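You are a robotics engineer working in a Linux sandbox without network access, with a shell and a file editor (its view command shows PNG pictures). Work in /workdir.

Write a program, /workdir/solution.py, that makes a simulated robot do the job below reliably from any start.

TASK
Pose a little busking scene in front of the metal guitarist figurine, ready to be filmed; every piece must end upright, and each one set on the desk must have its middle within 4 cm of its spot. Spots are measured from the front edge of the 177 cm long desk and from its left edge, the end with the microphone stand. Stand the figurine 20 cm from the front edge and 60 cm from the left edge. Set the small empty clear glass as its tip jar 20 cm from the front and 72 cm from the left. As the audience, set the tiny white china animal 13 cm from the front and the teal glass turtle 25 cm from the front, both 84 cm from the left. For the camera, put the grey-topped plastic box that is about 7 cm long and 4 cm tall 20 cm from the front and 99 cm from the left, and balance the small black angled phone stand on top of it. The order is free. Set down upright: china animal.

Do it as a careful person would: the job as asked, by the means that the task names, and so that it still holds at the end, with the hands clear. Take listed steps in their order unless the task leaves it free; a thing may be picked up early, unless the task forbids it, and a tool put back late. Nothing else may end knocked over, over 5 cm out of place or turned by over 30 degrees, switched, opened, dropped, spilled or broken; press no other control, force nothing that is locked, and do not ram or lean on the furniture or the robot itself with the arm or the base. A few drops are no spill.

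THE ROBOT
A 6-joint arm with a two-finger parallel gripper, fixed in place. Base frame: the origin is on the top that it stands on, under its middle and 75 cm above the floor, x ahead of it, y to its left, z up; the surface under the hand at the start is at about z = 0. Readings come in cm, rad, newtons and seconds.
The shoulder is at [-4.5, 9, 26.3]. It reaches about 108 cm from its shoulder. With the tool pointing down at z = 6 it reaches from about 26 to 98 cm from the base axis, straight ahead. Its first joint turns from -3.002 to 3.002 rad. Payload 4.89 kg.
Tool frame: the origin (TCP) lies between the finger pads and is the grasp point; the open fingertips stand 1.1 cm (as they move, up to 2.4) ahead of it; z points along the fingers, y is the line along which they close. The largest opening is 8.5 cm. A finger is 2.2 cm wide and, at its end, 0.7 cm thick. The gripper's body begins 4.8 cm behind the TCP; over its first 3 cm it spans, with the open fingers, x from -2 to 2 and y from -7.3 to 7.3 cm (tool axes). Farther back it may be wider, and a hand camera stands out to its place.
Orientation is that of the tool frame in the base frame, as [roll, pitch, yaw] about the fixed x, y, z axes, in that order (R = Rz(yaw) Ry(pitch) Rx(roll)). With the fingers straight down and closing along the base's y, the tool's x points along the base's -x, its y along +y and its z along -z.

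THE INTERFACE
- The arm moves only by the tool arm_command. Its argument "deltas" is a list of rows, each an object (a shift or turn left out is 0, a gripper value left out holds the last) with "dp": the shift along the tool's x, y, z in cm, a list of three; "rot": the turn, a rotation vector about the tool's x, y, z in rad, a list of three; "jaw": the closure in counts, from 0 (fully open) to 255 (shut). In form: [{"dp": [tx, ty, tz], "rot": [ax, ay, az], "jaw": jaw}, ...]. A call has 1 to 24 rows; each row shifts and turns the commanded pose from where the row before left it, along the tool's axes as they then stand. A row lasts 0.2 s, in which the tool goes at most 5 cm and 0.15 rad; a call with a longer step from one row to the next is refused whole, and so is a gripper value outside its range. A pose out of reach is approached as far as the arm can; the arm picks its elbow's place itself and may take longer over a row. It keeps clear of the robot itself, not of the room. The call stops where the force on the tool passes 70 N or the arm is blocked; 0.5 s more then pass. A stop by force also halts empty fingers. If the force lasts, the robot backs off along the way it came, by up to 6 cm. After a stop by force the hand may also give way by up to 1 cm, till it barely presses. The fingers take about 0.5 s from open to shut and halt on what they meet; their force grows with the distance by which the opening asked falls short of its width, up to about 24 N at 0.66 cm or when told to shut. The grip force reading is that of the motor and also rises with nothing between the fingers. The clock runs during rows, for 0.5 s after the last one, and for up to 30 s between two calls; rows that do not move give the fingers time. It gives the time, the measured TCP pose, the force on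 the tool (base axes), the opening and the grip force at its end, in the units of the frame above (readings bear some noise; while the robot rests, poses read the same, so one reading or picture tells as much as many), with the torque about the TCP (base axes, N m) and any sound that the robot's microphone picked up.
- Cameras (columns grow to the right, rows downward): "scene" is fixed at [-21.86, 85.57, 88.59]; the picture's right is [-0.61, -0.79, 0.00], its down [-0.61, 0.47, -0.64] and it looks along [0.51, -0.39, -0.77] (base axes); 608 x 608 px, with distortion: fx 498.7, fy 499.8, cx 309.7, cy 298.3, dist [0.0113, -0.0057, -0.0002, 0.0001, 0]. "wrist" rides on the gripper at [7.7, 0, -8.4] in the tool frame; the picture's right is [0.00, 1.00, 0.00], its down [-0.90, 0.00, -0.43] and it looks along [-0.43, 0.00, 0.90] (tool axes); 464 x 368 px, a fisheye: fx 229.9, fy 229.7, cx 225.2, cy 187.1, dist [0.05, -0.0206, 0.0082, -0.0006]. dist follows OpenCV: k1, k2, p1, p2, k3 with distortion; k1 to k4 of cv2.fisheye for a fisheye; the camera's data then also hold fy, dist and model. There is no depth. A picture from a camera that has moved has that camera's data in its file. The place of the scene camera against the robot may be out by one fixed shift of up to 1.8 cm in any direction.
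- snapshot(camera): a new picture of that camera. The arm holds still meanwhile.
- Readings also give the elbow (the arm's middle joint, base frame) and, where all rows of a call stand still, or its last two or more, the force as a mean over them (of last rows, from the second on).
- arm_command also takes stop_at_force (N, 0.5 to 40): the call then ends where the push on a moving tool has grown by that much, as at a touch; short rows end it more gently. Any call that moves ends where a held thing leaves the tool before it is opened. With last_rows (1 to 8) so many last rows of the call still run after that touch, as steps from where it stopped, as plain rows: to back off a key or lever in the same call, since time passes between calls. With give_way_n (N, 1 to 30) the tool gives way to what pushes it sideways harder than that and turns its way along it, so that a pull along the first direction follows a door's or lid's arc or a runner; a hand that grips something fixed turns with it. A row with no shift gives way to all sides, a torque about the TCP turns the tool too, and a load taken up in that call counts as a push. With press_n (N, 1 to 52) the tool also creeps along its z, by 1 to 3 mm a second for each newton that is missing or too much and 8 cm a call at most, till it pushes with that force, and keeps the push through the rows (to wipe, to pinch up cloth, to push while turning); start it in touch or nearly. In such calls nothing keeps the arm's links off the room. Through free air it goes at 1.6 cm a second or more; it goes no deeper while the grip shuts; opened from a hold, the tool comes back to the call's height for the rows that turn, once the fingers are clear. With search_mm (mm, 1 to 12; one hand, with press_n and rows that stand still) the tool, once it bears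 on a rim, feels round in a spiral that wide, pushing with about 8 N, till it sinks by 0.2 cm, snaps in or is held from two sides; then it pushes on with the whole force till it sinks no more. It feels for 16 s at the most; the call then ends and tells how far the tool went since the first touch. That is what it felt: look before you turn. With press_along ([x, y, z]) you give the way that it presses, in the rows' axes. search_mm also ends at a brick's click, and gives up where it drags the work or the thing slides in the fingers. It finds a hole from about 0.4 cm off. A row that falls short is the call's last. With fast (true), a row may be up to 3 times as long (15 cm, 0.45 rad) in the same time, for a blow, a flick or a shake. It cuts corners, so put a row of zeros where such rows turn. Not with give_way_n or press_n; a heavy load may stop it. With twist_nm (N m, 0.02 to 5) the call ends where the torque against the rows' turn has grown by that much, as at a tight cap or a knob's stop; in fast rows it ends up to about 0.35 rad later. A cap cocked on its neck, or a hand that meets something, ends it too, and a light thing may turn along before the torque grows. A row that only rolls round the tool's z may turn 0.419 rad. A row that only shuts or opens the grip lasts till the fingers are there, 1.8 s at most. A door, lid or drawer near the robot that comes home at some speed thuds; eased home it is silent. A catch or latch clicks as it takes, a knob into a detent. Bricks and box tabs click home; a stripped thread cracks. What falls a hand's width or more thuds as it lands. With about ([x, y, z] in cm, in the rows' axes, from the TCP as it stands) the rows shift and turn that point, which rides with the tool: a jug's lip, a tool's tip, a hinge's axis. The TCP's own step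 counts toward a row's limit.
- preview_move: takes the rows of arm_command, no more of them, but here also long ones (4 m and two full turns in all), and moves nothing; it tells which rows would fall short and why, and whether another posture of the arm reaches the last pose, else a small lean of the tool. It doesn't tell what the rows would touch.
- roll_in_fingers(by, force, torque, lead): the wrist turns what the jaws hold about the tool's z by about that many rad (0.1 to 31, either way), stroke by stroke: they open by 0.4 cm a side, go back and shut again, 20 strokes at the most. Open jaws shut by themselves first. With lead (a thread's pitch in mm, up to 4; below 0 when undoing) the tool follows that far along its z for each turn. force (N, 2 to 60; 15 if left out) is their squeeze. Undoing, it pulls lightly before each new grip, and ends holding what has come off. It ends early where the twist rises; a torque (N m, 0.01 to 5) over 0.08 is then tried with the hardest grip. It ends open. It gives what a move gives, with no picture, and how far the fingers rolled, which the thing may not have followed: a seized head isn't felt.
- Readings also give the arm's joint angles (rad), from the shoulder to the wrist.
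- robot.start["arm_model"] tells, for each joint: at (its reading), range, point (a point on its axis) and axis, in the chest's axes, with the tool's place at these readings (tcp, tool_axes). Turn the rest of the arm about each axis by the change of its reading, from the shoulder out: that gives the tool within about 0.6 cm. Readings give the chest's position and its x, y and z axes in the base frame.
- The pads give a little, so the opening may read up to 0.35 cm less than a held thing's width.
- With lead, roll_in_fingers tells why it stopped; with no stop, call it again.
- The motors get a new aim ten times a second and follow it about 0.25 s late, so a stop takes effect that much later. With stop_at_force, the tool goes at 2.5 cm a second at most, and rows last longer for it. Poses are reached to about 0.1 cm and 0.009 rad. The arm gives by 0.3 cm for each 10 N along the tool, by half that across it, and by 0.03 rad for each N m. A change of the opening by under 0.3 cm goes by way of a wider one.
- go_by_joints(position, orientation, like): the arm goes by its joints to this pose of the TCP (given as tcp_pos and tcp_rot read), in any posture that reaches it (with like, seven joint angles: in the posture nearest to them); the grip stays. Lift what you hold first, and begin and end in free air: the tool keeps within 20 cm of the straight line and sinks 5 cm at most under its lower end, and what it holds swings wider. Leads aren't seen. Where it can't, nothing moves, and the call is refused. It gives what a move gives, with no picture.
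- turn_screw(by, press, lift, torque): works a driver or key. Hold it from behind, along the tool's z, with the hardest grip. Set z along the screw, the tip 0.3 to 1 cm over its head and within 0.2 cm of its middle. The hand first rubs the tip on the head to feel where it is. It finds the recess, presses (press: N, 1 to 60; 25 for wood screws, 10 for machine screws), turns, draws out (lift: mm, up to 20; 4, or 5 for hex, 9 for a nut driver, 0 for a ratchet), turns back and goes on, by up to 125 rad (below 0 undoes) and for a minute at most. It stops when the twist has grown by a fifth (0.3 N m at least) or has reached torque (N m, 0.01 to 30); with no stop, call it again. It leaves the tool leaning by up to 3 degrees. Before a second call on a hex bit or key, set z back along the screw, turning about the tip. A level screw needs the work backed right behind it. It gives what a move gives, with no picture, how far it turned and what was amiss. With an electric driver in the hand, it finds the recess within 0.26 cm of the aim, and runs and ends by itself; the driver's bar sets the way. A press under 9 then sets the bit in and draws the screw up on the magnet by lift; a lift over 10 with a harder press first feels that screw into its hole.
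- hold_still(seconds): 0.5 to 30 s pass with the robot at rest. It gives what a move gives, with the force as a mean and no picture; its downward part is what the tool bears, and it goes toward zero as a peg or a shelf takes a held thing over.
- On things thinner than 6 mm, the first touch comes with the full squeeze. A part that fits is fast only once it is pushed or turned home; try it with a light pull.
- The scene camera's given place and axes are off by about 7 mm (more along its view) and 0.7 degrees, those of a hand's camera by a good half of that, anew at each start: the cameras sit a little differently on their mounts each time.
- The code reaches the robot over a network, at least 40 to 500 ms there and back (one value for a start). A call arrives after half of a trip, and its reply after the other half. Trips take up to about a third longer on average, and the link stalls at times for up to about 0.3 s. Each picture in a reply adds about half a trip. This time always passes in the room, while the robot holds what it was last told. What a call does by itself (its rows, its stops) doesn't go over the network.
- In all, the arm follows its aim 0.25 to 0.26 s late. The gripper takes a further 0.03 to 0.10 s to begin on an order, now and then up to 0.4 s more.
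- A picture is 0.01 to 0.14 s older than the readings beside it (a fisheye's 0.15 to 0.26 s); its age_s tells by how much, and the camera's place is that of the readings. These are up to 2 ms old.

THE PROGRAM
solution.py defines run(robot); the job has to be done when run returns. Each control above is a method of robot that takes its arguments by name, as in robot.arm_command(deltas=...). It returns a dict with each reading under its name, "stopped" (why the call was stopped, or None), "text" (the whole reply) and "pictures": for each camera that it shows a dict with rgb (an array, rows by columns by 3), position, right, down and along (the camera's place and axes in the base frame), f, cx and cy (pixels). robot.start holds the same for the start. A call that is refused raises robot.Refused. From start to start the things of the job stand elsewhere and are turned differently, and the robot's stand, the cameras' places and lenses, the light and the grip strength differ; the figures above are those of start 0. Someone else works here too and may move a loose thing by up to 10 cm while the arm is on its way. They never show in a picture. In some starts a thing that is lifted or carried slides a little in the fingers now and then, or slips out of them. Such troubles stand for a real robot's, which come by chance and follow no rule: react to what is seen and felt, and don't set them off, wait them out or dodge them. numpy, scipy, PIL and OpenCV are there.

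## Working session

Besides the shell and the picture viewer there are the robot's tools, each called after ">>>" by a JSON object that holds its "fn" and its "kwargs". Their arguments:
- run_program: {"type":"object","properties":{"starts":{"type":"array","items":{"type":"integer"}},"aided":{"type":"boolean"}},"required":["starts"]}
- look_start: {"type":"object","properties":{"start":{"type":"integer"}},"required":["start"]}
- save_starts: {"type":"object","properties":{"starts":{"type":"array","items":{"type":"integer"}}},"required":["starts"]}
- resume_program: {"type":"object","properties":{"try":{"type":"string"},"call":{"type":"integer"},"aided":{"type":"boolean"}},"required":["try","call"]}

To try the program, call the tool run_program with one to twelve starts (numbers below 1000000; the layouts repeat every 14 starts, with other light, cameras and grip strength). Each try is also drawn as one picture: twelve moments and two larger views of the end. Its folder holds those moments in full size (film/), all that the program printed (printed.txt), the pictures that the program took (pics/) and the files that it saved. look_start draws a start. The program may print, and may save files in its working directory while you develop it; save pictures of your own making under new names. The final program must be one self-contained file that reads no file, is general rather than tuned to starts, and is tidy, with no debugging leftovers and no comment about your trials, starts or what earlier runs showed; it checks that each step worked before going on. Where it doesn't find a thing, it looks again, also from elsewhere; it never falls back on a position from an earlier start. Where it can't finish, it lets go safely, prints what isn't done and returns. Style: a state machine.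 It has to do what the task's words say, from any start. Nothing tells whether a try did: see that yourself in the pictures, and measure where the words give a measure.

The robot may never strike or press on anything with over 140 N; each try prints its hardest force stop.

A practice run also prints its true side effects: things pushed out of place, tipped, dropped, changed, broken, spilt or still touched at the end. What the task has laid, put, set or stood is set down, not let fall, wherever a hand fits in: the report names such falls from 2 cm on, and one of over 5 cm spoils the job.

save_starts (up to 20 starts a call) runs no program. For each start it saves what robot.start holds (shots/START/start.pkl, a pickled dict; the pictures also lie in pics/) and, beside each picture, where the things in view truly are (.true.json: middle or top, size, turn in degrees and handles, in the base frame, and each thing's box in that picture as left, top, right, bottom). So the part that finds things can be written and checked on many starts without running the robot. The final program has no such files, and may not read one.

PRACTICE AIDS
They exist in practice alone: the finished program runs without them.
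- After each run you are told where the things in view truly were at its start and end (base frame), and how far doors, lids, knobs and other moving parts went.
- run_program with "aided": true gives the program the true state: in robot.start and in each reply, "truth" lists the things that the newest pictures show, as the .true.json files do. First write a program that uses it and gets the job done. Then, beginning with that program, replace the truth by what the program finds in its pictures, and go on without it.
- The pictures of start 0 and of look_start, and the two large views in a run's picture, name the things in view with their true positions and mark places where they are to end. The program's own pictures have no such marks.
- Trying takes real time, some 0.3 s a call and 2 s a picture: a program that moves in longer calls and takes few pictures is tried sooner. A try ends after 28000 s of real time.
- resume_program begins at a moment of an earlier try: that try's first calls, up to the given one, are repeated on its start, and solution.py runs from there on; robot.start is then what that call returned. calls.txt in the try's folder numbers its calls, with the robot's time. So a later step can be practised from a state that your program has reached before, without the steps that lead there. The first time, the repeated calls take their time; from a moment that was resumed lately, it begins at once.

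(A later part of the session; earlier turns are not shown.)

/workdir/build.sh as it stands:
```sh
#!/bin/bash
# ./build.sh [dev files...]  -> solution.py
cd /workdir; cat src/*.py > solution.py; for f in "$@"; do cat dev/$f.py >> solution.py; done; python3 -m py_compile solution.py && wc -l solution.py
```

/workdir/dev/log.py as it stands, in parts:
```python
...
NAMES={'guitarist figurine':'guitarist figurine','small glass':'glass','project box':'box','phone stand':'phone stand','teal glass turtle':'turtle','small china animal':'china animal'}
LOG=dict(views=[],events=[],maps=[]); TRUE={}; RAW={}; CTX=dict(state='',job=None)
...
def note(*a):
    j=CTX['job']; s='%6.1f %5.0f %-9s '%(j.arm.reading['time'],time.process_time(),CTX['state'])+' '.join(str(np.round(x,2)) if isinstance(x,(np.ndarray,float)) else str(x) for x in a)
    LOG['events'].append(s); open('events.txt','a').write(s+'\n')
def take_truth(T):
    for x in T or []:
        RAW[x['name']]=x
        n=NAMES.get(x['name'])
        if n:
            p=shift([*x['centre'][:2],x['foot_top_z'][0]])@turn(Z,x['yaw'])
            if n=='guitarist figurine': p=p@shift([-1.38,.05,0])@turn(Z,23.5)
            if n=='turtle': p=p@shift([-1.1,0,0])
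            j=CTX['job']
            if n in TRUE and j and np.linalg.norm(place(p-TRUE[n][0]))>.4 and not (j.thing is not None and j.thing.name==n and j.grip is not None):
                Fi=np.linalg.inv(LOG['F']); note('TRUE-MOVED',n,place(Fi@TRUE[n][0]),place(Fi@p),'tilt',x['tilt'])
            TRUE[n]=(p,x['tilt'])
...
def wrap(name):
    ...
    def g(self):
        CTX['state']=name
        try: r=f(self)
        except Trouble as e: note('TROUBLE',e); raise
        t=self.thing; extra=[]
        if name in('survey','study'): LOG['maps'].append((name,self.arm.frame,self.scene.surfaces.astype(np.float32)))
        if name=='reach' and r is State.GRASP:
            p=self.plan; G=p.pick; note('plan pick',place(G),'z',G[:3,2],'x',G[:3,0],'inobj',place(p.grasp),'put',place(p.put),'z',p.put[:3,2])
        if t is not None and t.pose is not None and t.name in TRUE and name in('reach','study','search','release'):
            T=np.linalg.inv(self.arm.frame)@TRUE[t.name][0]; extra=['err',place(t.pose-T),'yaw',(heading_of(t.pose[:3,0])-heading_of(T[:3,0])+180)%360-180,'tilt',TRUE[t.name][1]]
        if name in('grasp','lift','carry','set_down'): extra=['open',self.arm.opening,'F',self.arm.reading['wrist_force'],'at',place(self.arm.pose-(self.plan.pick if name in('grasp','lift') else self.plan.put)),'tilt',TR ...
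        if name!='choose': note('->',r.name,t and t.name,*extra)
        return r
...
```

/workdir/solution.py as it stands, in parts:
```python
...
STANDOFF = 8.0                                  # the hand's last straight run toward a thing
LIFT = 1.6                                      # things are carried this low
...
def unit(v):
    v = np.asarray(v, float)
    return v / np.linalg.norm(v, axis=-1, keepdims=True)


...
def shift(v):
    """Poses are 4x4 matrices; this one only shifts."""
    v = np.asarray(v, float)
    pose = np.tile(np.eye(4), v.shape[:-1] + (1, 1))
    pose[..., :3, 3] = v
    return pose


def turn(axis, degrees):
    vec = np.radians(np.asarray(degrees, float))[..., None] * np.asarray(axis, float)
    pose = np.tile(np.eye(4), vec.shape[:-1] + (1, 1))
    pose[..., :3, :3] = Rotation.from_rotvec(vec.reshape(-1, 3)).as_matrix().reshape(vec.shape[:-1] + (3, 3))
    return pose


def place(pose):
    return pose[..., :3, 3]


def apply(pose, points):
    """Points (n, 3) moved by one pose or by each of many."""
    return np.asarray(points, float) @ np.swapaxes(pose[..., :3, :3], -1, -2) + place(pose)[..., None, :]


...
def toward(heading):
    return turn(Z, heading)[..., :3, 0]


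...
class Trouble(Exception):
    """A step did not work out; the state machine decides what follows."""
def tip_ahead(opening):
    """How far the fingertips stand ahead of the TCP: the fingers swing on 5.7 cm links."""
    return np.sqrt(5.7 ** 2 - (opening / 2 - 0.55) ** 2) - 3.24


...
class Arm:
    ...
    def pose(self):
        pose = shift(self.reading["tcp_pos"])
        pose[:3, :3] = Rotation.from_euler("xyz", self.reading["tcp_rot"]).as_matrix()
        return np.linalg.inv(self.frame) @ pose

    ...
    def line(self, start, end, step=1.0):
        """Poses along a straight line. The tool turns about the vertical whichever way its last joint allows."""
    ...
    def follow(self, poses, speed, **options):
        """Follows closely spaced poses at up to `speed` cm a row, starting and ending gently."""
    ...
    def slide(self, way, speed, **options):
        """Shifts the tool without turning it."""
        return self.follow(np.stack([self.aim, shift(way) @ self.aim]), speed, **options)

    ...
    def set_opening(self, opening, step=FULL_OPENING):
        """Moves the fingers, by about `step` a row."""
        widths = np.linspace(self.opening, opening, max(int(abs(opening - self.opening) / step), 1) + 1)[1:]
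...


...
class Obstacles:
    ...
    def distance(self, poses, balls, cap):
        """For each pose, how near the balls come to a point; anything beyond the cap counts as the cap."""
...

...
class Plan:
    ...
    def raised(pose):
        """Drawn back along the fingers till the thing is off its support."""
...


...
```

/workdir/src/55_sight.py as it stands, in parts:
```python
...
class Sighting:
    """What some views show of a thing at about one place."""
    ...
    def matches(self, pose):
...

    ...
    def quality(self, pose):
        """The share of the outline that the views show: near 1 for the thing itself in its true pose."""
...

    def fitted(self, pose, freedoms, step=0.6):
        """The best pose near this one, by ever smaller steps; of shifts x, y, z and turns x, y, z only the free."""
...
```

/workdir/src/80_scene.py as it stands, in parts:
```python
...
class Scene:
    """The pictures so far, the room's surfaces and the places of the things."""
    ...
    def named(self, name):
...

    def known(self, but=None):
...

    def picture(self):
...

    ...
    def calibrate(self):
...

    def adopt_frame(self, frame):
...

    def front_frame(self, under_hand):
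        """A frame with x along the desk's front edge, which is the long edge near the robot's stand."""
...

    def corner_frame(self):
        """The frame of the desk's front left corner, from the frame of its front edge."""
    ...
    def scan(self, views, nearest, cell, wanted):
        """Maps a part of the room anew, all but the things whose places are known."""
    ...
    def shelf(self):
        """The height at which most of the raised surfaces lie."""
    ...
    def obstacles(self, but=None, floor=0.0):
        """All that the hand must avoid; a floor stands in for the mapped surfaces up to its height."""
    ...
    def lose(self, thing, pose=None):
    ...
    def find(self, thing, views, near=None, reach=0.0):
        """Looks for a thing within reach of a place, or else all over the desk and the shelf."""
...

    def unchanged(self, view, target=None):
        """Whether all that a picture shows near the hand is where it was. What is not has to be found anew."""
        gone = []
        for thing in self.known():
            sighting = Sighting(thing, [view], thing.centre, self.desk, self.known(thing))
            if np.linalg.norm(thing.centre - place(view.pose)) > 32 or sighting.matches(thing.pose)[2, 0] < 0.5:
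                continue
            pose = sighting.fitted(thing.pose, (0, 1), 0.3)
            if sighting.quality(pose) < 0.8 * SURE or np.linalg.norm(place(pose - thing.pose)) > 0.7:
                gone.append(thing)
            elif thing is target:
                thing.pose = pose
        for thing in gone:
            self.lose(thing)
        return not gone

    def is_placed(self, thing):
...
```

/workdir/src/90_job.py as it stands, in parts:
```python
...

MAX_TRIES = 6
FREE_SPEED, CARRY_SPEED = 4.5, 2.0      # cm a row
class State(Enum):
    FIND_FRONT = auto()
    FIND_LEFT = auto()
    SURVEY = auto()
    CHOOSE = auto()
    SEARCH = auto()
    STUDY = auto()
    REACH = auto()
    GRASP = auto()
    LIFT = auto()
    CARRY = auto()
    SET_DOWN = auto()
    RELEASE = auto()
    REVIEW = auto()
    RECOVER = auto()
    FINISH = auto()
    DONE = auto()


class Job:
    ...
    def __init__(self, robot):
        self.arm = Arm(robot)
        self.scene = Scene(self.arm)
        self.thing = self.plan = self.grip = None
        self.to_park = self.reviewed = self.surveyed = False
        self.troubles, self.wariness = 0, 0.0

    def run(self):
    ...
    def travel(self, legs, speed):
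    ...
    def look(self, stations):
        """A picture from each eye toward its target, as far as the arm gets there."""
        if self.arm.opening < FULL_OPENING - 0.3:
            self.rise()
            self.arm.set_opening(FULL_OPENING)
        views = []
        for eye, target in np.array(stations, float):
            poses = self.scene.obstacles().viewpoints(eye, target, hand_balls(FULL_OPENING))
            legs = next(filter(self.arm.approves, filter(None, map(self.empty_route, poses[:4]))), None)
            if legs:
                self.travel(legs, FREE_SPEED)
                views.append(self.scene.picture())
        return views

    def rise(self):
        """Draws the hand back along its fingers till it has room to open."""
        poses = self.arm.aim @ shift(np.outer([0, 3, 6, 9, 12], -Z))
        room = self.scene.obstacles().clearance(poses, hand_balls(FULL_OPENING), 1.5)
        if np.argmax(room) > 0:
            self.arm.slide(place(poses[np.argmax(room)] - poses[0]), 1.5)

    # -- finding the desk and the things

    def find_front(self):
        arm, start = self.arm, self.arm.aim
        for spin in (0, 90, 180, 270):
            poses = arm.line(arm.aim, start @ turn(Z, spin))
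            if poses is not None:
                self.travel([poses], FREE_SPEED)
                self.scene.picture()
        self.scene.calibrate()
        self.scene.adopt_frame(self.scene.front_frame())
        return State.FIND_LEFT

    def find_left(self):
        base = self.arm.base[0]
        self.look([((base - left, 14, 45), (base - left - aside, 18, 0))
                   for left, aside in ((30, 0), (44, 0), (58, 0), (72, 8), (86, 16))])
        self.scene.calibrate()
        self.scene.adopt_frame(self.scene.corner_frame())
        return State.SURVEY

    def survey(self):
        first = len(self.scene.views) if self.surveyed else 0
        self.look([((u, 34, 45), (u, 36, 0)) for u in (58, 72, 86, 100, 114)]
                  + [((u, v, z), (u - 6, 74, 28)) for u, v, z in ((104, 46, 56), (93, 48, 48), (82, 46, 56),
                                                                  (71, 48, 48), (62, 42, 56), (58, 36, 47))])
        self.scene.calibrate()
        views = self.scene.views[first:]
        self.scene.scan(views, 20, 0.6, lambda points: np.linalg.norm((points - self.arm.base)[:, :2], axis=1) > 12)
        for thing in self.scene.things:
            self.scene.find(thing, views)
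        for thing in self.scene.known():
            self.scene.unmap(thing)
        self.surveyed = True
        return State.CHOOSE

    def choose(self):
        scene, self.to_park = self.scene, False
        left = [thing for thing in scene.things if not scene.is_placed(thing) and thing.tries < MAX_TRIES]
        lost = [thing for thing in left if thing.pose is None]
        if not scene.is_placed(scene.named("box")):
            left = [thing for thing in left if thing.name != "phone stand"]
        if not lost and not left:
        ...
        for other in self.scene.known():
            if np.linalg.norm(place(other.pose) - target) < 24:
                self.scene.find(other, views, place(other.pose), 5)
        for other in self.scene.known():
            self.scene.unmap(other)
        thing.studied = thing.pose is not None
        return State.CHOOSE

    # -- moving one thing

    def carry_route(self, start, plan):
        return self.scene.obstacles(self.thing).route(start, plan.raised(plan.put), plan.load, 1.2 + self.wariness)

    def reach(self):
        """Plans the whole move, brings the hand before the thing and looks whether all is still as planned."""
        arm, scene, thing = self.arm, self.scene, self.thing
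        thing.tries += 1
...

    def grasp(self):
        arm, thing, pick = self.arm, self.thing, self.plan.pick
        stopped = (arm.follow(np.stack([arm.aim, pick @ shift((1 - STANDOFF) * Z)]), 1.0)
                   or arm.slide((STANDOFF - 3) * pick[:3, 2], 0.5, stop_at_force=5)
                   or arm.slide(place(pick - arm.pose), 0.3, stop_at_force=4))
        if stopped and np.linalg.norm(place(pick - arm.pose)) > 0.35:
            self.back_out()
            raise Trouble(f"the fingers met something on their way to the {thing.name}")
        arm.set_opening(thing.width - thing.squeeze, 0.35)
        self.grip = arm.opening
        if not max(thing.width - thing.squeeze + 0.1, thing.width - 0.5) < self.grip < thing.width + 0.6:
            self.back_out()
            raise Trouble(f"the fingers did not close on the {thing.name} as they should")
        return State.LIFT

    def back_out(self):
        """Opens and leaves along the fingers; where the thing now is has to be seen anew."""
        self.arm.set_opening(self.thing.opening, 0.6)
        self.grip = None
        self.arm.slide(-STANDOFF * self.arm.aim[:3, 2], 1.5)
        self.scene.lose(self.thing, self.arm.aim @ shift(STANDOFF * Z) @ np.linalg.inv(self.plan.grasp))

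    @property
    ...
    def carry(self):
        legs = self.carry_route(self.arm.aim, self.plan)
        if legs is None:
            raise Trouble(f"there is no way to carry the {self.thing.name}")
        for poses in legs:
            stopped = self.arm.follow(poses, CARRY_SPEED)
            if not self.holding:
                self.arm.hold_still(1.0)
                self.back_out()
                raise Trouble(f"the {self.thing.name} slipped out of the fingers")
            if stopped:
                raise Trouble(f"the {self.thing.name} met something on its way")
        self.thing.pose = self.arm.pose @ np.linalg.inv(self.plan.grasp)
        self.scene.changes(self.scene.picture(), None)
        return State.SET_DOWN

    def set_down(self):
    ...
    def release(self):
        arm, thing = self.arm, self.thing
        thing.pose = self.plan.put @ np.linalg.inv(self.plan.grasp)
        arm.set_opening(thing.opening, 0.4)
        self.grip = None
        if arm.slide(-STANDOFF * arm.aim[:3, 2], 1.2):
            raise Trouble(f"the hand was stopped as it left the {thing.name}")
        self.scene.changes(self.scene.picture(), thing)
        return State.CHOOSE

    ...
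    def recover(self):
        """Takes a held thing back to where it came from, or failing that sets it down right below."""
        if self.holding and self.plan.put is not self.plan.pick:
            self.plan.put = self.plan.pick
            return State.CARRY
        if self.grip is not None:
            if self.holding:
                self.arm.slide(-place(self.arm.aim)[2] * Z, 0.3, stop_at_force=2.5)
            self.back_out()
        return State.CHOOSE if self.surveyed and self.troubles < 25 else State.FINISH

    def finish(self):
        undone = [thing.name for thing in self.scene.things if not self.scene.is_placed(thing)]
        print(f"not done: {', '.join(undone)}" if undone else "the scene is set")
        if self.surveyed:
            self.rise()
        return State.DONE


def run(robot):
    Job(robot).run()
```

View /workdir/pics/a.png

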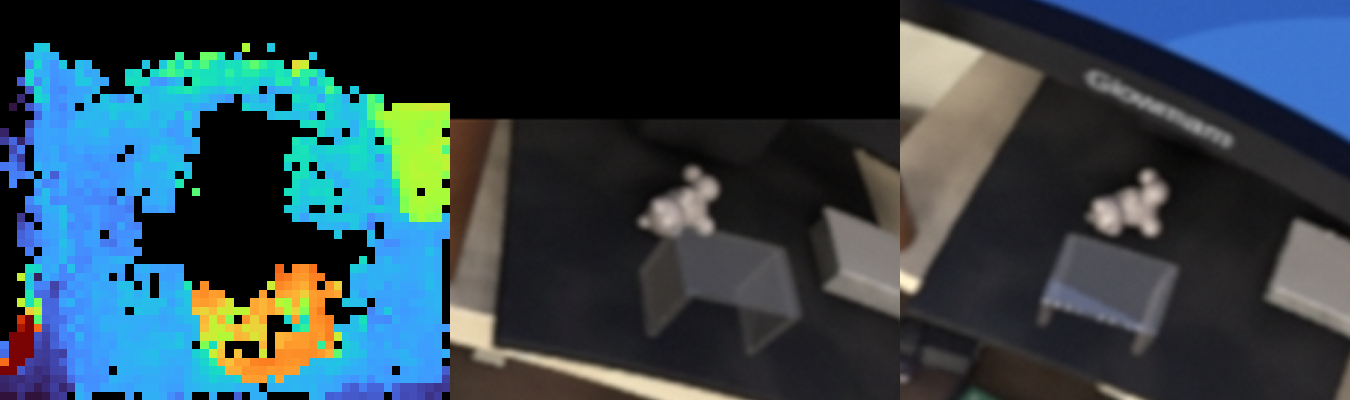

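```bash
cd /workdir && python3 - <<'EOF'
s=open('src/80_scene.py').read()
s=s.replace('''    def unchanged(self, view, target=None):''','''    def unchanged(self, view, target=None, held=None):''').replace('''        gone = []
        for thing in self.known():''','''        gone = []
        for thing in self.known(held):''')
open('src/80_scene.py','w').write(s)

s=open('src/90_job.py').read()
s=s.replace("    REACH = auto()\n","    REACH = auto()\n    APPROACH = auto()\n")
s=s.replace('''        self.to_park = self.reviewed = self.surveyed = False
        self.troubles, self.wariness = 0, 0.0
''','''        self.start, self.to_park, self.reviewed = self.arm.aim, False, False
        self.resume, self.troubles, self.wariness = State.FIND_FRONT, 0, 0.0
''')
a=s.index('    def find_front'); b=s.index('    # -- moving one thing')
s=s[:a]+'''    def find_front(self):
        """Looks all round from where the hand starts; each further time from a little nearer the robot."""
        arm, scene, under_hand = self.arm, self.scene, place(self.start) * [1, 1, 0]
        station = shift(6 * self.troubles * unit(arm.base - under_hand)) @ self.start
        for spin in (0, 90, 180, 270):
            poses = arm.line(arm.aim, station @ turn(Z, spin))
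            if poses is not None:
                self.travel([poses], FREE_SPEED)
                scene.picture()
        scene.calibrate()
        frame = scene.front_frame(under_hand)
        if frame is None:
            raise Trouble("the desk's front edge is not to be seen")
        scene.adopt_frame(frame)
        self.resume = State.FIND_LEFT
        return State.FIND_LEFT

    def find_left(self):
        base, front = self.arm.base[0], 14 - 4 * self.troubles
        self.look([((base - left, front, 45), (base - left - aside, 18, 0))
                   for left, aside in ((30, 0), (44, 0), (58, 0), (72, 8), (86, 16))])
        self.scene.calibrate()
        frame = self.scene.corner_frame()
        if frame is None:
            raise Trouble("the desk's left edge is not to be seen")
        self.scene.adopt_frame(frame)
        self.resume = State.SURVEY
        return State.SURVEY

    def survey(self):
        """Maps the desk and the shelf and looks for all the things."""
        scene, again = self.scene, self.resume is State.CHOOSE
        first = len(scene.views) if again else 0
        self.look([((u, v, 45), (u, v + 2, 0)) for v in (14, 34)[not again:] for u in (58, 72, 86, 100, 114)]
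                  + [((u, v, z), (u - 6, 74, 28)) for u, v, z in ((104, 46, 56), (93, 48, 48), (82, 46, 56),
                                                                  (71, 48, 48), (62, 42, 56), (58, 36, 47))])
        scene.calibrate()
        views = scene.views[first:]
        for thing in scene.things:
            if not thing.shelved and thing.pose is None:
                scene.find(thing, views)
        scene.scan(views, 20, 0.6, lambda points: np.linalg.norm((points - self.arm.base)[:, :2], axis=1) > 12)
        for thing in scene.things:
            thing.studied = False
            if thing.shelved and thing.pose is None:
                scene.find(thing, views)
        self.resume = State.CHOOSE
        return State.CHOOSE

    def choose(self):
        """Lost things come first, then those on the desk from left to right, then those on the shelf."""
        scene, self.to_park = self.scene, False
        left = [thing for thing in sorted(scene.things, key=lambda thing: (thing.shelved, thing.spot[0]))
                if not scene.is_placed(thing) and thing.tries < MAX_TRIES]
        lost = [thing for thing in left if thing.pose is None]
        if not scene.is_placed(scene.named("box")):
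            left = [thing for thing in left if thing.name != "phone stand"]
        if not lost and not left:
            return State.FINISH if self.reviewed else State.REVIEW
        self.reviewed, self.thing = False, (lost + left)[0]
        if lost:
            return State.SEARCH
        return State.STUDY if self.thing.support > 10 and not self.thing.studied else State.REACH

    def search(self):
        """Looks for a thing round the place where it last was; failing that, everywhere."""
        thing = self.thing
        if thing.last_pose is not None:
            last = place(thing.last_pose)
            if last[2] > 10:
                self.scene.find(thing, self.look_closely(last), last, 12)
            if thing.pose is None:
                below = np.array([last[0], min(last[1], 50), 0])
                eyes = below + 10 * toward([0, 90, 180, 270]) + (thing.height + 26) * Z
                self.scene.find(thing, self.look([(eye, below) for eye in eyes]), below, 16)
        if thing.pose is not None:
            return State.CHOOSE
        thing.tries += 2
        return State.SURVEY

    def look_closely(self, target):
        return self.look([(target + offset, target + 1.5 * Z) for offset in (
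            (14, -9, 25), (7, -9, 25), (0, -9, 25), (-6, -9, 25), (-2, -15, 18), (5, -15, 18), (12, -15, 18))])

    def study(self):
        """Looks at a thing from near by and maps its surroundings finely."""
        scene, thing, target = self.scene, self.thing, place(self.thing.pose)
        views = self.look_closely(target)
        scene.calibrate()
        scene.find(thing, views, target, 4)
        if thing.pose is not None:
            scene.scan(views, 13, 0.3, lambda points: np.linalg.norm(points - target, axis=1) < 20)
            thing.studied = True
        return State.CHOOSE

'''+s[b:]
s=s.replace('''        self.travel(legs, FREE_SPEED)
        if scene.changes(scene.picture(), thing):
            return State.CHOOSE
        self.plan, plan.pick = plan, thing.pose @ plan.grasp
        return State.GRASP
''','''        self.travel(legs, FREE_SPEED)
        self.plan = plan
        return State.APPROACH if self.still_as_planned() else State.CHOOSE

    def still_as_planned(self):
        if self.scene.unchanged(self.scene.picture(), self.thing):
            self.plan.pick = self.thing.pose @ self.plan.grasp
            return True
        print(f"something near the {self.thing.name} is no longer where it was")
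        return False

    def approach(self):
        """Brings the fingertips to just before the thing and takes a last look."""
        arm, thing, grasp = self.arm, self.thing, self.plan.grasp
        short = tip_ahead(thing.opening) + 0.8 - apply(np.linalg.inv(grasp), thing.corners)[:, 2].min()
        self.feel_toward(self.plan.pick @ shift(-min(short, STANDOFF - 1) * Z), 0.5)
        if self.still_as_planned():
            return State.GRASP
        arm.slide((short - STANDOFF) * arm.aim[:3, 2], 1.5)
        return State.CHOOSE

    def feel_toward(self, pose, speed):
        """Moves in gently, first sideways onto the line of the fingers; it counts as there if it all but gets there."""
        arm = self.arm
        way, ahead = place(pose - arm.pose), pose[:3, 2]
        path = shift([0 * Z, way - 0.8 * (way @ ahead) * ahead, way]) @ arm.aim
        if arm.follow(path, speed, stop_at_force=4) and np.linalg.norm(place(pose - arm.pose)) > 0.35:
            self.back_out()
            raise Trouble(f"the fingers met something on their way to the {self.thing.name}")
''')
a=s.index('    def grasp(self)'); b=s.index("        arm.set_opening(thing.width - thing.squeeze, 0.35)")
s=s[:a]+'''    def grasp(self):
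        arm, thing = self.arm, self.thing
        self.feel_toward(self.plan.pick, 0.3)
'''+s[b:]
s=s.replace('''        self.arm.slide(-STANDOFF * self.arm.aim[:3, 2], 1.5)
        self.scene.lose(self.thing, self.arm.aim @ shift(STANDOFF * Z) @ np.linalg.inv(self.plan.grasp))
''','''        self.scene.lose(self.thing, self.arm.aim @ np.linalg.inv(self.plan.grasp) if held else None)
        self.arm.slide(-STANDOFF * self.arm.aim[:3, 2], 1.5)
''').replace('''        self.arm.set_opening(self.thing.opening, 0.6)
        self.grip = None
''','''        held, self.grip = self.grip is not None, None
        if held:
            self.arm.set_opening(self.thing.opening, 0.6)
''')
s=s.replace('''        self.scene.changes(self.scene.picture(), None)
        return State.SET_DOWN
''','''        if not self.spot_is_ready():
            raise Trouble(f"the spot for the {self.thing.name} is no longer ready")
        return State.SET_DOWN

    def spot_is_ready(self):
        """Looks from over the spot whether something has been moved, and if so whether that matters."""
        scene, thing, plan, view = self.scene, self.thing, self.plan, self.scene.picture()
        if scene.unchanged(view, held=thing) or plan.put is plan.pick:
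            return True
        for other in scene.things:
            if other.pose is None and other.last_pose is not None:
                scene.find(other, [view], place(other.last_pose), 12)
        clear = scene.obstacles(thing).distance(plan.raised(plan.put), plan.load, 1.0) > 0.2
        box, over = scene.named("box"), plan.put @ np.linalg.inv(plan.grasp)
        return clear and (place(over)[2] < 3 or box.upright and np.linalg.norm(place(over - box.pose)[:2]) < 1)
''')
s=s.replace("        self.scene.changes(self.scene.picture(), thing)\n","        self.scene.unchanged(self.scene.picture(), thing)\n")
s=s.replace("return State.CHOOSE if self.surveyed and self.troubles < 25 else State.FINISH","return self.resume if self.troubles < (25 if self.resume is State.CHOOSE else 4) else State.FINISH")
s=s.replace("        if self.surveyed:\n            self.rise()","        if self.resume is State.CHOOSE:\n            self.rise()")
s=s.replace("MAX_TRIES = 6","MAX_TRIES = 7")
open('src/90_job.py','w').write(s)

s=open('dev/log.py').read()
s=s.replace('''        RAW[x['name']]=x
''','''        if x['name'] not in NAMES and 'centre' in x and x['name'] in RAW and np.linalg.norm(np.subtract(x['centre'],RAW[x['name']]['centre']))>.4 and CTX['job']: note('OTHER-MOVED',x['name'],place(np.linalg.inv(LOG['F'])@shift(RAW[x['name']]['centre'])),place(np.linalg.inv(LOG['F'])@shift(x['centre'])))
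        RAW[x['name']]=x
''')
s=s.replace("if name in('grasp','lift','carry','set_down'): extra","if name in('grasp','lift','carry','set_down') and self.plan: extra")
s=s.replace("if name=='reach' and r is State.GRASP:","if name=='reach' and r is State.APPROACH:")
s=s.replace("T=np.linalg.inv(self.arm.frame)@TRUE[t.name][0]; extra=","T=np.linalg.inv(self.arm.frame)@TRUE[t.name][0]; extra=").replace("name in('reach','study','search','release')","name in('reach','approach','study','search','release')")
s=s.replace("def run(robot):",'''_lp=likely_poses
def likely_poses(thing,views,*a):
    r=_lp(thing,views,*a); note('find',thing.name,len(views),' | '.join('%.2f (%.1f,%.1f,%.1f)%s'%(q,*place(p),'' if p[2,2]>.95 else ' LYING') for q,p in r[:3])); return r
_un=Scene.unchanged
def _unchanged(self,view,target=None,held=None):
    out=[]
    for t in self.known():
        s=Sighting(t,[view],t.centre,self.desk,self.known(t))
        if np.linalg.norm(t.centre-place(view.pose))<32 and s.matches(t.pose)[2,0]>.5:
            p=s.fitted(t.pose,(0,1),.3); out.append('%s%s %.2f/%.2f'%('*'*(t is held),t.name[:5],s.quality(p),np.linalg.norm(place(p-t.pose))))
    r=_un(self,view,target,held); note('check',r,', '.join(out)); return r
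Scene.unchanged=_unchanged
_cf=Scene.corner_frame
def _corner(self):
    f=_cf(self)
    if f is not None and 'F' in LOG: E=np.linalg.inv(LOG['F'])@self.arm.frame@f; note('frame',apply(E,[[60,20,0],[99,20,0]])[:,:2].ravel(),self.desk)
    return f
Scene.corner_frame=_corner
def run(robot):''')
open('dev/log.py','w').write(s)
EOF
./build.sh log; python3 -m pyflakes solution.py 2>/dev/null | head
```

```text
1515 solution.py
```

>>> {"fn": "run_program", "kwargs": {"starts": [14,17], "aided": true}}

```text
start 14: the program ran to its end; ended at 1559 s after 689 calls; force stops 0; side effects: white mouse tipped; picture: runs/015_start14/film.png
truly, at the start (base frame, cm): guitarist figurine middle [12.6, 57.2, 8.9], turned -134.0 degrees; desk front strip top [0.5, 50.0, 0.0], turned -90.0 degrees; small glass middle [13.3, 44.6, 1.8], turned -70.0 degrees; small china animal middle [59.0, 77.0, 26.7], turned -90.0 degrees; project box middle [20.0, 36.0, 2.1], turned -90.0 degrees; phone stand middle [22.7, 45.5, 3.3], turned -28.0 degrees; teal glass turtle middle [61.4, 53.8, 26.8], turned -78.0 degrees
truly, at the end (base frame, cm): guitarist figurine middle [5.3, 76.2, 8.9], turned -123.0 degrees; desk front strip top [0.5, 50.0, 0.0], turned -90.0 degrees; small glass middle [5.9, 64.3, 1.8], turned -61.0 degrees; small china animal middle [60.0, 74.7, 26.4], turned -103.0 degrees; project box middle [6.0, 37.1, 2.1], turned -70.0 degrees; phone stand middle [5.9, 37.0, 7.4], turned -71.0 degrees; teal glass turtle middle [11.0, 51.7, 2.6], turned -50.0 degrees; jack plug middle [21.0, 69.2, 0.5], turned -91.0 degrees; patch cable middle [25.7, 75.3, 0.3]; plush toy middle [23.1, 82.8, 2.1]; jack plug middle [34.0, 75.3, 0.5], turned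 -25.0 degrees; mute button middle [19.6, 91.5, 3.1], slid to -0.0 (shut 0.0, open 0.3); red wire middle [31.3, 56.2, 1.2]; small speaker middle [33.3, 56.2, 0.8], turned -104.0 degrees; left control key middle [31.5, 51.5, 2.5], slid to -0.0 (shut 0.0, open 0.4); mute box middle [20.1, 92.4, 1.4], turned -74.0 degrees
truly, parts that move: left control key slides from 0 (shut) to 4 (open) mm: -0 at the start, -0 to -0 on the way, -0 at the end; system key slides from 0 (shut) to 4 (open) mm: -0 at the start, -0 to -0 on the way, -0 at the end; mute button slides from 0 (shut) to 3 (open) mm: -0 at the start, -0 to -0 on the way, -0 at the end; microphone turns from -25 (shut) to 25 (open) degrees: 0 at the start, 0 to 0 on the way, 0 at the end; head thumb screw turns from 0 (shut) to 180 (open) degrees: 0 at the start, 0 to 0 on the way, 0 at the end; left shift key slides from 0 (shut) to 4 (open) mm: -0 at the start, -0 to -0 on the way, -0 at the end; left alt key slides from 0 (shut) to 4 (open) mm: -0 at the start, -0 to -0 on the way, -0 at the end; caps lock key slides from 0 (shut) to 4 (open) mm: -0 at the start, -0 to -0 on the way, -0 at the end
lift: the turtle did not come up with the hand
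something near the china animal is no longer where it was
grasp: the fingers did not close on the china animal as they should
there is no room to move the china animal
there is no room to move the china animal
there is no room to move the china animal
there is no room to move the china animal
there is no room to move the china animal
not done: box, phone stand, china animal

start 17: the program ran to its end; ended at 1096 s after 581 calls; force stops 0; side effects: none; picture: runs/015_start17/film.png
truly, at the start (base frame, cm): guitarist figurine middle [9.7, 65.8, 8.9], turned -172.0 degrees; desk front strip top [0.5, 50.0, 0.0], turned -90.0 degrees; small glass middle [9.6, 46.4, 1.8], turned -78.0 degrees; small china animal middle [59.0, 77.0, 26.7], turned -90.0 degrees; project box middle [18.5, 36.8, 2.1], turned -1.0 degrees; phone stand middle [19.8, 48.3, 3.3], turned -141.0 degrees; teal glass turtle middle [61.5, 53.8, 26.8], turned -78.0 degrees
truly, at the end (base frame, cm): guitarist figurine middle [5.2, 76.3, 8.9], turned -164.0 degrees; desk front strip top [0.5, 50.0, 0.0], turned -90.0 degrees; small glass middle [5.9, 64.2, 1.8], turned -68.0 degrees; small china animal middle [-1.6, 52.2, 1.3], turned -71.0 degrees; project box middle [5.9, 37.4, 2.1], turned 20.0 degrees; phone stand middle [5.8, 37.3, 7.4], turned -160.0 degrees; teal glass turtle middle [11.4, 51.8, 2.6], turned -50.0 degrees; jack plug middle [21.1, 69.2, 0.5], turned -91.0 degrees; plush toy middle [23.2, 82.8, 2.1]; patch cable middle [25.7, 75.3, 0.3]; mute button middle [19.6, 91.5, 3.1], slid to -0.0 (shut 0.0, open 0.3); mute box middle [20.1, 92.4, 1.4], turned -74.0 degrees; jack plug middle [34.0, 75.3, 0.5], turned -25.0 degrees; red wire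 middle [31.3, 56.2, 1.2]; wire connector middle [34.1, 79.8, 0.2], turned -95.0 degrees; mute box lead middle [29.3, 96.7, 6.6]
truly, parts that move: left control key slides from 0 (shut) to 4 (open) mm: -0 at the start, -0 to -0 on the way, -0 at the end; system key slides from 0 (shut) to 4 (open) mm: -0 at the start, -0 to -0 on the way, -0 at the end; microphone turns from -25 (shut) to 25 (open) degrees: 0 at the start, 0 to 0 on the way, 0 at the end; mute button slides from 0 (shut) to 3 (open) mm: -0 at the start, -0 to -0 on the way, -0 at the end; head thumb screw turns from 0 (shut) to 180 (open) degrees: 0 at the start, 0 to 0 on the way, 0 at the end; left shift key slides from 0 (shut) to 4 (open) mm: -0 at the start, -0 to -0 on the way, -0 at the end; left alt key slides from 0 (shut) to 4 (open) mm: -0 at the start, -0 to -0 on the way, -0 at the end; caps lock key slides from 0 (shut) to 4 (open) mm: -0 at the start, -0 to -0 on the way, -0 at the end
something near the china animal is no longer where it was
there is no room to move the box
there is no room to move the box
there is no room to move the box
there is no room to move the box
not done: phone stand
```

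```bash
cd /workdir; cut -c1-200 runs/015_start14/events.txt | grep -v "jaw\|-> LIFT\|-> SET_DOWN\|-> RELEASE\|-> CARRY\|-> GRASP" | sed 's/guitarist //; s/china //; s/phone //; s/  */ /g' | head -120
```

```text
 22.6 2 find_front -> FIND_LEFT None
 55.6 5 find_left frame [60.73 19.81 99.73 19.81] [ 4.82 0.17 -0.04]
 55.6 5 find_left -> SURVEY None
 55.6 5 survey OTHER-MOVED jack plug [67.8 35. 0.5] [61.7 48. 0.5]
 61.1 5 survey OTHER-MOVED jack plug [61.7 48. 0.5] [67.8 35. 0.5]
 61.1 5 survey OTHER-MOVED jack plug [67.8 35. 0.5] [61.7 48. 0.5]
 61.1 5 survey OTHER-MOVED jack plug [61.7 48. 0.5] [67.8 35. 0.5]
 111.2 12 survey find box 20 0.81 (100.3,34.1,0.0) | 0.37 (40.6,36.3,0.0) | 0.34 (37.9,45.5,0.0)
 111.2 16 survey find stand 20 0.67 (90.8,36.8,0.0) | 0.36 (35.5,56.5,0.0) | 0.31 (43.8,33.5,0.0)
 111.2 20 survey find figurine 20 0.63 (78.3,27.7,0.0) | 0.27 (34.6,56.2,0.0) | 0.21 (43.2,33.8,0.0)
 111.2 21 survey find glass 20 0.75 (91.7,27.5,0.0) | 0.23 (115.2,30.1,0.0) | 0.22 (116.2,33.5,0.0)
 111.2 50 survey find turtle 20 0.75 (81.4,75.3,24.2) | 0.22 (53.1,66.9,0.0) | 0.16 (54.0,65.3,0.0)
 111.2 63 survey find animal 20 0.84 (59.4,73.1,25.4) | 0.60 (58.2,73.2,25.4) | 0.48 (44.2,65.0,0.0)
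 111.2 63 survey -> CHOOSE None
 151.1 66 reach check True guita 0.65/0.04
 151.1 66 reach plan pick [78.45 27.51 16.9 ] z [-0. 0. -1.] x [ 0.63 -0.78 -0. ] inobj [ 0.2 -0.1 16.9] put [59.54 20.28 16.9 ] z [-0. 0. -1.]
 151.1 66 reach -> APPROACH figurine err [ 0.19 -0.11 0. ] yaw -0.45 tilt 0
 154.9 67 approach check True 0.73/0.15, guita 0.67/0.04, glass 0.83/0.08
 164.6 67 carry OTHER-MOVED jack plug [67.8 35. 0.5] [61.7 48. 0.5]
 168.7 67 carry OTHER-MOVED jack plug [61.7 48. 0.5] [67.8 35. 0.5]
 168.7 67 carry OTHER-MOVED jack plug [67.8 35. 0.5] [61.7 48. 0.5]
 168.7 67 carry check True *guita 0.46/0.15
 168.7 67 set_down OTHER-MOVED jack plug [61.7 48. 0.5] [67.8 35. 0.5]
 168.7 67 set_down OTHER-MOVED jack plug [67.8 35. 0.5] [61.7 48. 0.5]
 168.7 67 set_down stopped stopped in row 11: the force on the tool changed by as much as was ask [59.45 20.18 16.9 ] [-0.3, 0.1, -2.1] 2.75
 172.4 67 release OTHER-MOVED jack plug [61.7 48. 0.5] [67.8 35. 0.5]
 172.4 67 release OTHER-MOVED jack plug [67.8 35. 0.5] [61.7 48. 0.5]
 175.1 67 release OTHER-MOVED jack plug [61.7 48. 0.5] [67.8 35. 0.5]
 175.1 67 release OTHER-MOVED jack plug [67.8 35. 0.5] [61.7 48. 0.5]
 178.2 67 release OTHER-MOVED jack plug [61.7 48. 0.5] [67.8 35. 0.5]
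 178.2 67 release OTHER-MOVED jack plug [67.8 35. 0.5] [61.7 48. 0.5]
 178.2 67 release check True guita 0.65/0.34
 178.2 67 release -> CHOOSE figurine err [ 0.27 -0.16 0. ] yaw -0.5 tilt 0
 178.2 67 reach OTHER-MOVED jack plug [61.7 48. 0.5] [67.8 35. 0.5]
 178.2 67 reach OTHER-MOVED jack plug [67.8 35. 0.5] [61.7 48. 0.5]
 190.2 69 reach check True box 0.91/0.05, 0.72/0.23, glass 0.80/0.04
 190.2 69 reach plan pick [91.7 27.53 3.16] z [ 0. -0. -1.] x [-0.71 0.71 -0. ] inobj [0. 0. 3.16] put [72. 20. 3.16] z [ 0. -0. -1.]
 190.2 69 reach -> APPROACH glass err [0.03 0.04 0. ] yaw -20.0 tilt 0
 194.3 69 approach check True box 0.90/0.19, 0.79/0.20, glass 0.82/0.08
 203.4 69 carry OTHER-MOVED jack plug [61.7 48. 0.5] [67.8 35. 0.5]
 203.4 69 carry OTHER-MOVED jack plug [67.8 35. 0.5] [61.7 48. 0.5]
 207.5 69 carry OTHER-MOVED jack plug [61.7 48. 0.5] [67.8 35. 0.5]
 207.5 69 carry OTHER-MOVED jack plug [67.8 35. 0.5] [61.7 48. 0.5]
 207.5 69 carry check True *glass 0.73/0.24
 207.5 69 set_down OTHER-MOVED jack plug [61.7 48. 0.5] [67.8 35. 0.5]
 207.5 69 set_down OTHER-MOVED jack plug [67.8 35. 0.5] [61.7 48. 0.5]
 207.5 69 set_down stopped stopped in row 10: the force on the tool changed by as much as was ask [72.04 20.02 3.16] [0.0, 1.0, 0.5] 4.73
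 211.1 69 release OTHER-MOVED jack plug [61.7 48. 0.5] [67.8 35. 0.5]
 211.1 69 release OTHER-MOVED jack plug [67.8 35. 0.5] [61.7 48. 0.5]
 213.2 69 release OTHER-MOVED jack plug [61.7 48. 0.5] [67.8 35. 0.5]
 213.2 69 release OTHER-MOVED jack plug [67.8 35. 0.5] [61.7 48. 0.5]
 216.2 69 release OTHER-MOVED jack plug [61.7 48. 0.5] [67.8 35. 0.5]
 216.2 69 release OTHER-MOVED jack plug [67.8 35. 0.5] [61.7 48. 0.5]
 216.2 69 release check True 0.67/0.38, glass 0.86/0.08
 216.2 69 release -> CHOOSE glass err [ 0.11 -0.05 0. ] yaw -19.0 tilt 0
 216.2 69 reach OTHER-MOVED jack plug [61.7 48. 0.5] [67.8 35. 0.5]
 216.2 69 reach OTHER-MOVED jack plug [67.8 35. 0.5] [61.7 48. 0.5]
 226.0 70 reach check True box 0.82/0.15, 0.73/0.19
 226.0 70 reach plan pick [100.14 34.17 3.15] z [-0. 0. -1.] x [ 1. -0. -0.] inobj [0. 0. 3.15] put [99. 20. 3.15] z [-0. -0. -1.]
 226.0 70 reach -> APPROACH box err [-0.13 -0.02 0. ] yaw 0.0 tilt 0
 229.9 70 approach check True box 0.74/0.14
 242.6 70 carry check True 0.72/0.23
 242.6 70 set_down stopped stopped in row 10: the force on the tool changed by as much as was ask [98.99 20.15 3.26] [-0.1, 0.6, 0.4] 4.76
 251.3 70 release check True box 0.85/0.24, 0.71/0.08
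 251.3 70 release -> CHOOSE box err [ 0.02 -0.04 0. ] yaw 0.0 tilt 0
 258.1 71 reach check True 0.79/0.15
 258.1 71 reach plan pick [90.64 36.29 4.17] z [-0. -0. -1.] x [ 0.45 0.89 -0. ] inobj [-0.6 0. 4.17] put [98.62 19.94 8.27] z [-0. -0. -1.]
 258.1 71 reach -> APPROACH stand err [ 0.14 -0.07 0. ] yaw 1.21 tilt 0
 261.4 71 approach check True 0.78/0.17
 278.7 72 carry check True *0.87/0.35
 278.7 72 set_down stopped stopped in row 10: the force on the tool changed by as much as was ask [98.67 19.9 8.21] [0.8, 0.3, 1.4] 4.04
 287.5 72 release check True 0.75/0.00
 287.5 72 release -> CHOOSE stand err [-0.08 0.06 -0. ] yaw 1.0 tilt 0
 323.7 86 study find turtle 7 0.77 (81.4,75.3,24.2)
 323.7 96 study -> CHOOSE turtle err [ 0.02 -0.06 -0.03] yaw -0.39 tilt 0
 377.0 128 reach OTHER-MOVED jack plug [61.7 48. 0.5] [67.8 35. 0.5]
 386.9 128 reach check True turtl 0.73/0.11, 0.61/0.20
 386.9 128 reach plan pick [82.36 75.59 26.32] z [-0.63 -0.13 -0.77] x [-0.75 -0.15 0.64] inobj [ 1.04 -0. 2.14] put [84.34 25.28 2.14] z [-0.49 -0.41 -0.77]
 386.9 128 reach -> APPROACH turtle err [-0.06 0.02 -0.03] yaw -0.39 tilt 0
 389.9 128 approach check True turtl 0.70/0.08
 401.6 128 lift stopped stopped in row 4: the force on the tool changed by as much as was aske [83.36 75.81 27.59] [-1.6, 0.6, 0.2] 6.43
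 408.1 128 lift TROUBLE the turtle did not come up with the hand
 408.1 128 recover -> CHOOSE turtle
 437.6 133 search find turtle 7 0.76 (81.8,75.5,24.1) | 0.07 (75.7,63.7,25.3) | 0.07 (73.2,65.2,25.5)
 437.6 133 search -> CHOOSE turtle err [-0.06 -0.01 -0.05] yaw -0.65 tilt 0
 476.4 139 study find turtle 7 0.76 (81.9,75.6,24.1)
 476.4 143 study -> CHOOSE turtle err [-0.03 0.01 -0.12] yaw -0.16 tilt 0
 495.2 144 reach check True turtl 0.74/0.04
 495.2 144 reach plan pick [83.44 75.9 26.18] z [-0.56 -0.12 -0.82] x [-0.8 -0.17 0.57] inobj [1.64 0. 2.11] put [84.8 25.67 2.11] z [-0.44 -0.37 -0.82]
 495.2 144 reach -> APPROACH turtle err [-0.07 0.01 -0.12] yaw -0.16 tilt 0
 498.4 144 approach check True turtl 0.72/0.05
 528.7 145 carry check True glass 0.77/0.12, *turtl 0.81/0.00
 528.7 145 set_down stopped stopped in row 14: the force on the tool changed by as much as was ask [85.05 25.54 2.22] [1.0, 0.0, -1.7] 6.83
 538.0 145 release check True 0.83/0.40, glass 0.79/0.08, turtl 0.84/0.21
 538.0 145 release -> CHOOSE turtle err [-0.04 -0.02 -0. ] yaw 0.0 tilt 0
 579.3 163 study find animal 7 0.85 (59.4,73.2,25.3) | 0.47 (66.8,70.4,24.3) | 0.39 (61.7,77.5,25.1)
 579.3 172 study -> CHOOSE animal err [0.14 0. 0.05] yaw -0.99 tilt 3
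 619.7 181 reach check True 0.79/0.05
 619.7 181 reach plan pick [60.12 72.32 28.57] z [-0.49 0.3 -0.82] x [ 0.7 -0.42 -0.57] inobj [ 0.77 -0.82 3.22] put [85.07 12.68 3.22] z [-0.57 -0. -0.82]
 619.7 181 reach -> APPROACH animal err [ 0.1 -0.04 0.05] yaw -0.99 tilt 3
 619.7 181 approach TRUE-MOVED animal [60. 73. 25.3] [63. 73.1 25.2] tilt 7
 624.2 181 approach check False 0.00/1.61
 627.5 181 approach -> CHOOSE animal
 678.5 189 search find animal 7 0.86 (62.4,73.2,25.4) | 0.42 (61.0,77.7,25.2) | 0.39 (61.0,79.6,25.0)
 678.5 189 search -> CHOOSE animal err [ 0.14 -0.06 0.11] yaw -0.79 tilt 3
 712.5 205 study find animal 7 0.85 (62.4,73.2,25.4) | 0.43 (65.1,77.4,25.2) | 0.42 (61.1,77.6,25.3)
 712.5 214 study -> CHOOSE animal err [ 0.18 -0.07 0.11] yaw -1.7 tilt 3
 758.5 225 reach check True 0.84/0.08
 758.5 225 reach plan pick [61.97 72.71 28.68] z [-0.11 0.32 -0.94] x [ 0.3 -0.89 -0.34] inobj [-0.36 -0.51 3.27] put [83.94 12.38 3.27] z [-0.28 0.2 -0.94]
 758.5 225 reach -> APPROACH animal err [ 0.1 -0.11 0.11] yaw -1.7 tilt 3
 762.6 225 approach check True 0.80/0.05
 762.6 225 grasp TRUE-MOVED animal [63. 73.1 25.3] [62.8 73.7 24.7] tilt 42
 766.5 225 grasp TRUE-MOVED animal [62.8 73.7 24.7] [62.3 74. 24.8] tilt 63
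 766.5 225 grasp stopped stopped in row 4: the held thing left the tool; the commanded pose is [61.9 72.82 29.07] [-0.3, -0.4, 1.0] 0.99
 773.5 225 grasp TROUBLE the fingers did not close on the animal as they should
 773.5 225 recover -> CHOOSE animal
 815.2 233 search find animal 7 0.78 (61.5,72.9,25.9) LYING | 0.46 (65.4,76.4,26.6) LYING | 0.43 (68.6,70.8,23.6)
 815.2 233 search -> CHOOSE animal err [-0.07 -1.28 1.05] yaw 1.21 tilt 63
 859.9 246 study find animal 7 0.78 (61.6,72.9,25.9) LYING | 0.38 (60.5,77.1,27.7) LYING | 0.37 (66.7,70.2,24.4)
 859.9 249 study -> CHOOSE animal err [-0. -1.29 1.08] yaw 2.61 tilt 63
```

```bash
cd /workdir; cat > ev.sh <<'EOF'
#!/bin/bash
# ./ev.sh run from to [pattern]
awk -v a=${2:-0} -v b=${3:-99999} '$1>=a && $1<=b' /workdir/runs/$1/events.txt | grep -v "jack plug\|-> SET_DOWN\|-> RELEASE\|-> CARRY\|-> GRASP\|-> LIFT\|recover ->\|recover   ->" | grep -E "${4:-.}" | sed 's/guitarist //; s/china //; s/phone //; s/  */ /g; s/stopped in row/row/; s/the force on the tool changed by as much as was ask[ed]*/touch/; s/\[ /[/g; s/ \]/]/g' | cut -c1-170
EOF
chmod +x ev.sh; ./ev.sh 015_start14 762 775; ./ev.sh 015_start14 860 9999 "find|TROUBLE|check|TRUE" | head -30; echo; ./ev.sh 015_start14 390 402 jaw;  echo; ./ev.sh 015_start17 300 9999 "find|TROUBLE|check False|TRUE|plan|grasp" | head -40
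```

```text
 762.6 225 approach check True 0.80/0.05
 762.6 225 grasp TRUE-MOVED animal [63. 73.1 25.3] [62.8 73.7 24.7] tilt 42
 766.5 225 grasp TRUE-MOVED animal [62.8 73.7 24.7] [62.3 74. 24.8] tilt 63
 766.5 225 grasp stopped row 4: the held thing left the tool; the commanded pose is [61.9 72.82 29.07] [-0.3, -0.4, 1.0] 0.99
 766.5 225 grasp jaw 223.87 0.99 0.0 [-0.3, -0.4, 1.0]
 768.9 225 grasp jaw 180.89 2.48 0.0 [-0.3, -0.6, -0.4]
 773.5 225 grasp TROUBLE the fingers did not close on the animal as they should
 773.5 225 search jaw 0.0 8.52 0.0 [-0.1, -0.1, 0.2]
 913.5 264 study find animal 7 0.78 (61.5,72.8,26.0) LYING | 0.44 (65.0,77.3,25.2) | 0.37 (66.6,70.2,24.2)
 969.9 283 study find animal 7 0.79 (61.5,72.8,26.0) LYING | 0.44 (65.0,77.3,25.2) | 0.36 (66.7,70.2,24.3)
1025.9 308 study find animal 7 0.80 (61.5,72.9,25.9) LYING | 0.46 (65.4,76.4,26.4) LYING | 0.41 (68.4,70.7,23.6)
1087.3 335 study find animal 7 0.78 (61.5,72.8,25.9) LYING | 0.46 (65.5,76.4,26.7) LYING | 0.37 (66.7,70.3,24.1)
1151.0 364 study find animal 7 0.80 (61.6,72.8,26.0) LYING | 0.43 (65.0,77.3,25.3) | 0.36 (66.8,70.2,24.4)
1195.5 370 review find box 4 0.00 (99.2,20.2,0.0) | 0.00 (99.2,20.2,0.0) | 0.00 (99.1,20.2,0.0)
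1195.5 371 review find stand 4 0.46 (100.3,20.5,6.4) LYING
1195.5 372 review find figurine 4 0.66 (59.2,20.2,0.0)
1195.5 372 review find glass 4 0.79 (72.0,20.0,0.0)
1195.5 372 review find turtle 4 0.78 (83.8,24.4,0.0)
1220.8 375 search find box 4 0.20 (100.5,20.7,0.0) | 0.07 (115.4,31.1,0.0) | 0.04 (104.4,36.7,0.0)
1293.2 386 survey find box 15 0.38 (40.7,36.5,0.0) | 0.22 (123.6,13.6,0.0) | 0.18 (24.5,-1.1,0.0)
1334.3 409 search find box 4 0.30 (118.1,30.4,3.6) LYING | 0.00 (99.1,20.2,7.9) LYING | 0.00 (99.2,20.1,0.0)
1405.1 420 survey find box 15 0.37 (40.7,36.5,0.0) | 0.22 (123.4,13.1,0.0) | 0.17 (24.8,-1.2,0.0)
1449.0 447 search find box 4 0.17 (118.0,31.4,3.4) LYING | 0.00 (99.2,20.2,0.0) | 0.00 (99.2,20.1,0.0)
1521.7 454 survey find box 15 0.38 (40.6,36.6,0.0) | 0.21 (123.6,13.2,0.0) | 0.19 (21.2,-1.1,0.0)
1557.8 477 review find stand 4 0.46 (99.2,20.2,-0.0) | 0.44 (99.3,20.2,0.0)
1557.8 479 review find figurine 4 0.65 (59.2,20.2,0.0) | 0.11 (52.1,34.3,10.6) LYING
1557.8 479 review find glass 4 0.79 (72.0,20.0,0.0)
1557.8 479 review find turtle 4 0.78 (83.7,24.5,0.0)

 395.8 128 grasp jaw 116.48 7.02 35.3 [0.3, -0.3, 0.9]

 303.9 100 reach plan pick [82.37 75.53 26.28] z [-0.63 -0.13 -0.77] x [-0.75 -0.15 0.64] inobj [1.04 -0. 2.14] put [84.34 25.28 2.14] z [-0.49 -0.41 -0.77]
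 311.6 100 grasp jaw 116.48 6.99 21.3 [-0.1, 0.1, 0.3]
 381.8 124 study find animal 7 0.83 (59.4,73.1,25.4) | 0.41 (63.9,69.8,23.1) | 0.38 (61.8,77.3,25.3)
 424.3 142 reach plan pick [60.33 72.33 28.15] z [-0.69 0.32 -0.64] x [0.58 -0.27 -0.77] inobj [1.1 -0.79 2.77] put [85.31 12.63 2.77] z [-0.76 0.05 -0.64]
 428.0 142 approach check False 0.45/1.15
 475.8 149 search find animal 7 0.83 (59.4,73.2,25.4) | 0.47 (45.2,69.9,23.3) | 0.38 (61.2,79.4,25.4)
 502.6 158 study find animal 7 0.83 (59.4,73.1,25.5) | 0.43 (65.7,69.6,25.0) | 0.41 (61.3,77.5,25.3)
 532.7 172 reach plan pick [60.18 72.3 28.67] z [-0.5 0.29 -0.82] x [0.71 -0.41 -0.57] inobj [0.77 -0.82 3.22] put [85.07 12.68 3.22] z [-0.57 -0. -0.82]
 539.3 173 grasp jaw 223.87 1.36 8.0 [-0.9, 0.4, 0.2]
 579.6 175 review find box 4 0.00 (98.9,20.0,0.0) | 0.00 (98.9,20.0,0.0)
 579.6 176 review find stand 4 0.40 (98.8,20.7,0.0)
 579.6 177 review find figurine 4 0.67 (59.8,20.5,0.0)
 579.6 177 review find glass 4 0.80 (72.1,20.0,0.0)
 579.6 177 review find turtle 4 0.78 (83.6,24.8,0.0)
 579.6 178 review find animal 4 0.87 (84.1,12.6,0.0)
 601.5 181 search find box 4 0.48 (98.9,21.4,3.0) LYING | 0.20 (97.2,25.3,0.0) | 0.00 (82.1,32.9,0.0)
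 620.0 184 search find stand 4 0.09 (107.2,30.8,1.7) LYING | 0.00 (98.7,20.8,0.0) | 0.00 (85.1,35.1,0.0)
 679.6 198 survey find stand 15 0.36 (35.7,56.1,0.0) | 0.29 (43.7,33.2,0.0) | 0.28 (59.7,56.3,0.0)
 725.6 224 search find stand 4 0.11 (108.1,31.9,-0.0) LYING | 0.00 (99.1,19.8,0.0) | 0.00 (85.1,35.1,0.0)
 784.7 232 survey find stand 15 0.37 (35.6,56.1,0.0) | 0.31 (43.8,33.8,0.0) | 0.28 (59.6,55.9,0.0)
 816.3 248 search find stand 4 0.11 (107.8,31.7,0.7) LYING | 0.00 (98.7,21.0,0.0) | 0.00 (84.7,35.1,0.0)
 873.6 260 survey find stand 15 0.38 (35.7,56.1,0.0) | 0.28 (43.8,33.2,0.0) | 0.27 (59.8,56.4,0.0)
 925.0 293 study find box 7 0.46 (101.7,14.4,1.5) LYING | 0.26 (92.5,21.2,3.5) LYING
 964.8 314 study find box 7 0.40 (98.5,22.2,2.6) LYING
 992.4 317 search find box 4 0.50 (98.4,20.3,7.7) LYING | 0.50 (98.4,21.3,2.4) LYING | 0.05 (112.3,31.1,0.0)
1020.9 330 study find box 7 0.58 (100.8,14.0,1.6) LYING
1061.7 350 study find box 7 0.46 (99.0,19.8,0.0)
1095.5 361 review find box 4 0.56 (99.0,20.0,0.0) | 0.36 (99.5,21.2,0.0)
1095.5 361 review find figurine 4 0.70 (59.9,20.5,0.0)
1095.5 361 review find glass 4 0.81 (72.1,20.1,0.0)
1095.5 362 review find turtle 4 0.79 (83.7,24.8,0.0)
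1095.5 362 review find animal 4 0.85 (84.2,12.6,0.0)
```

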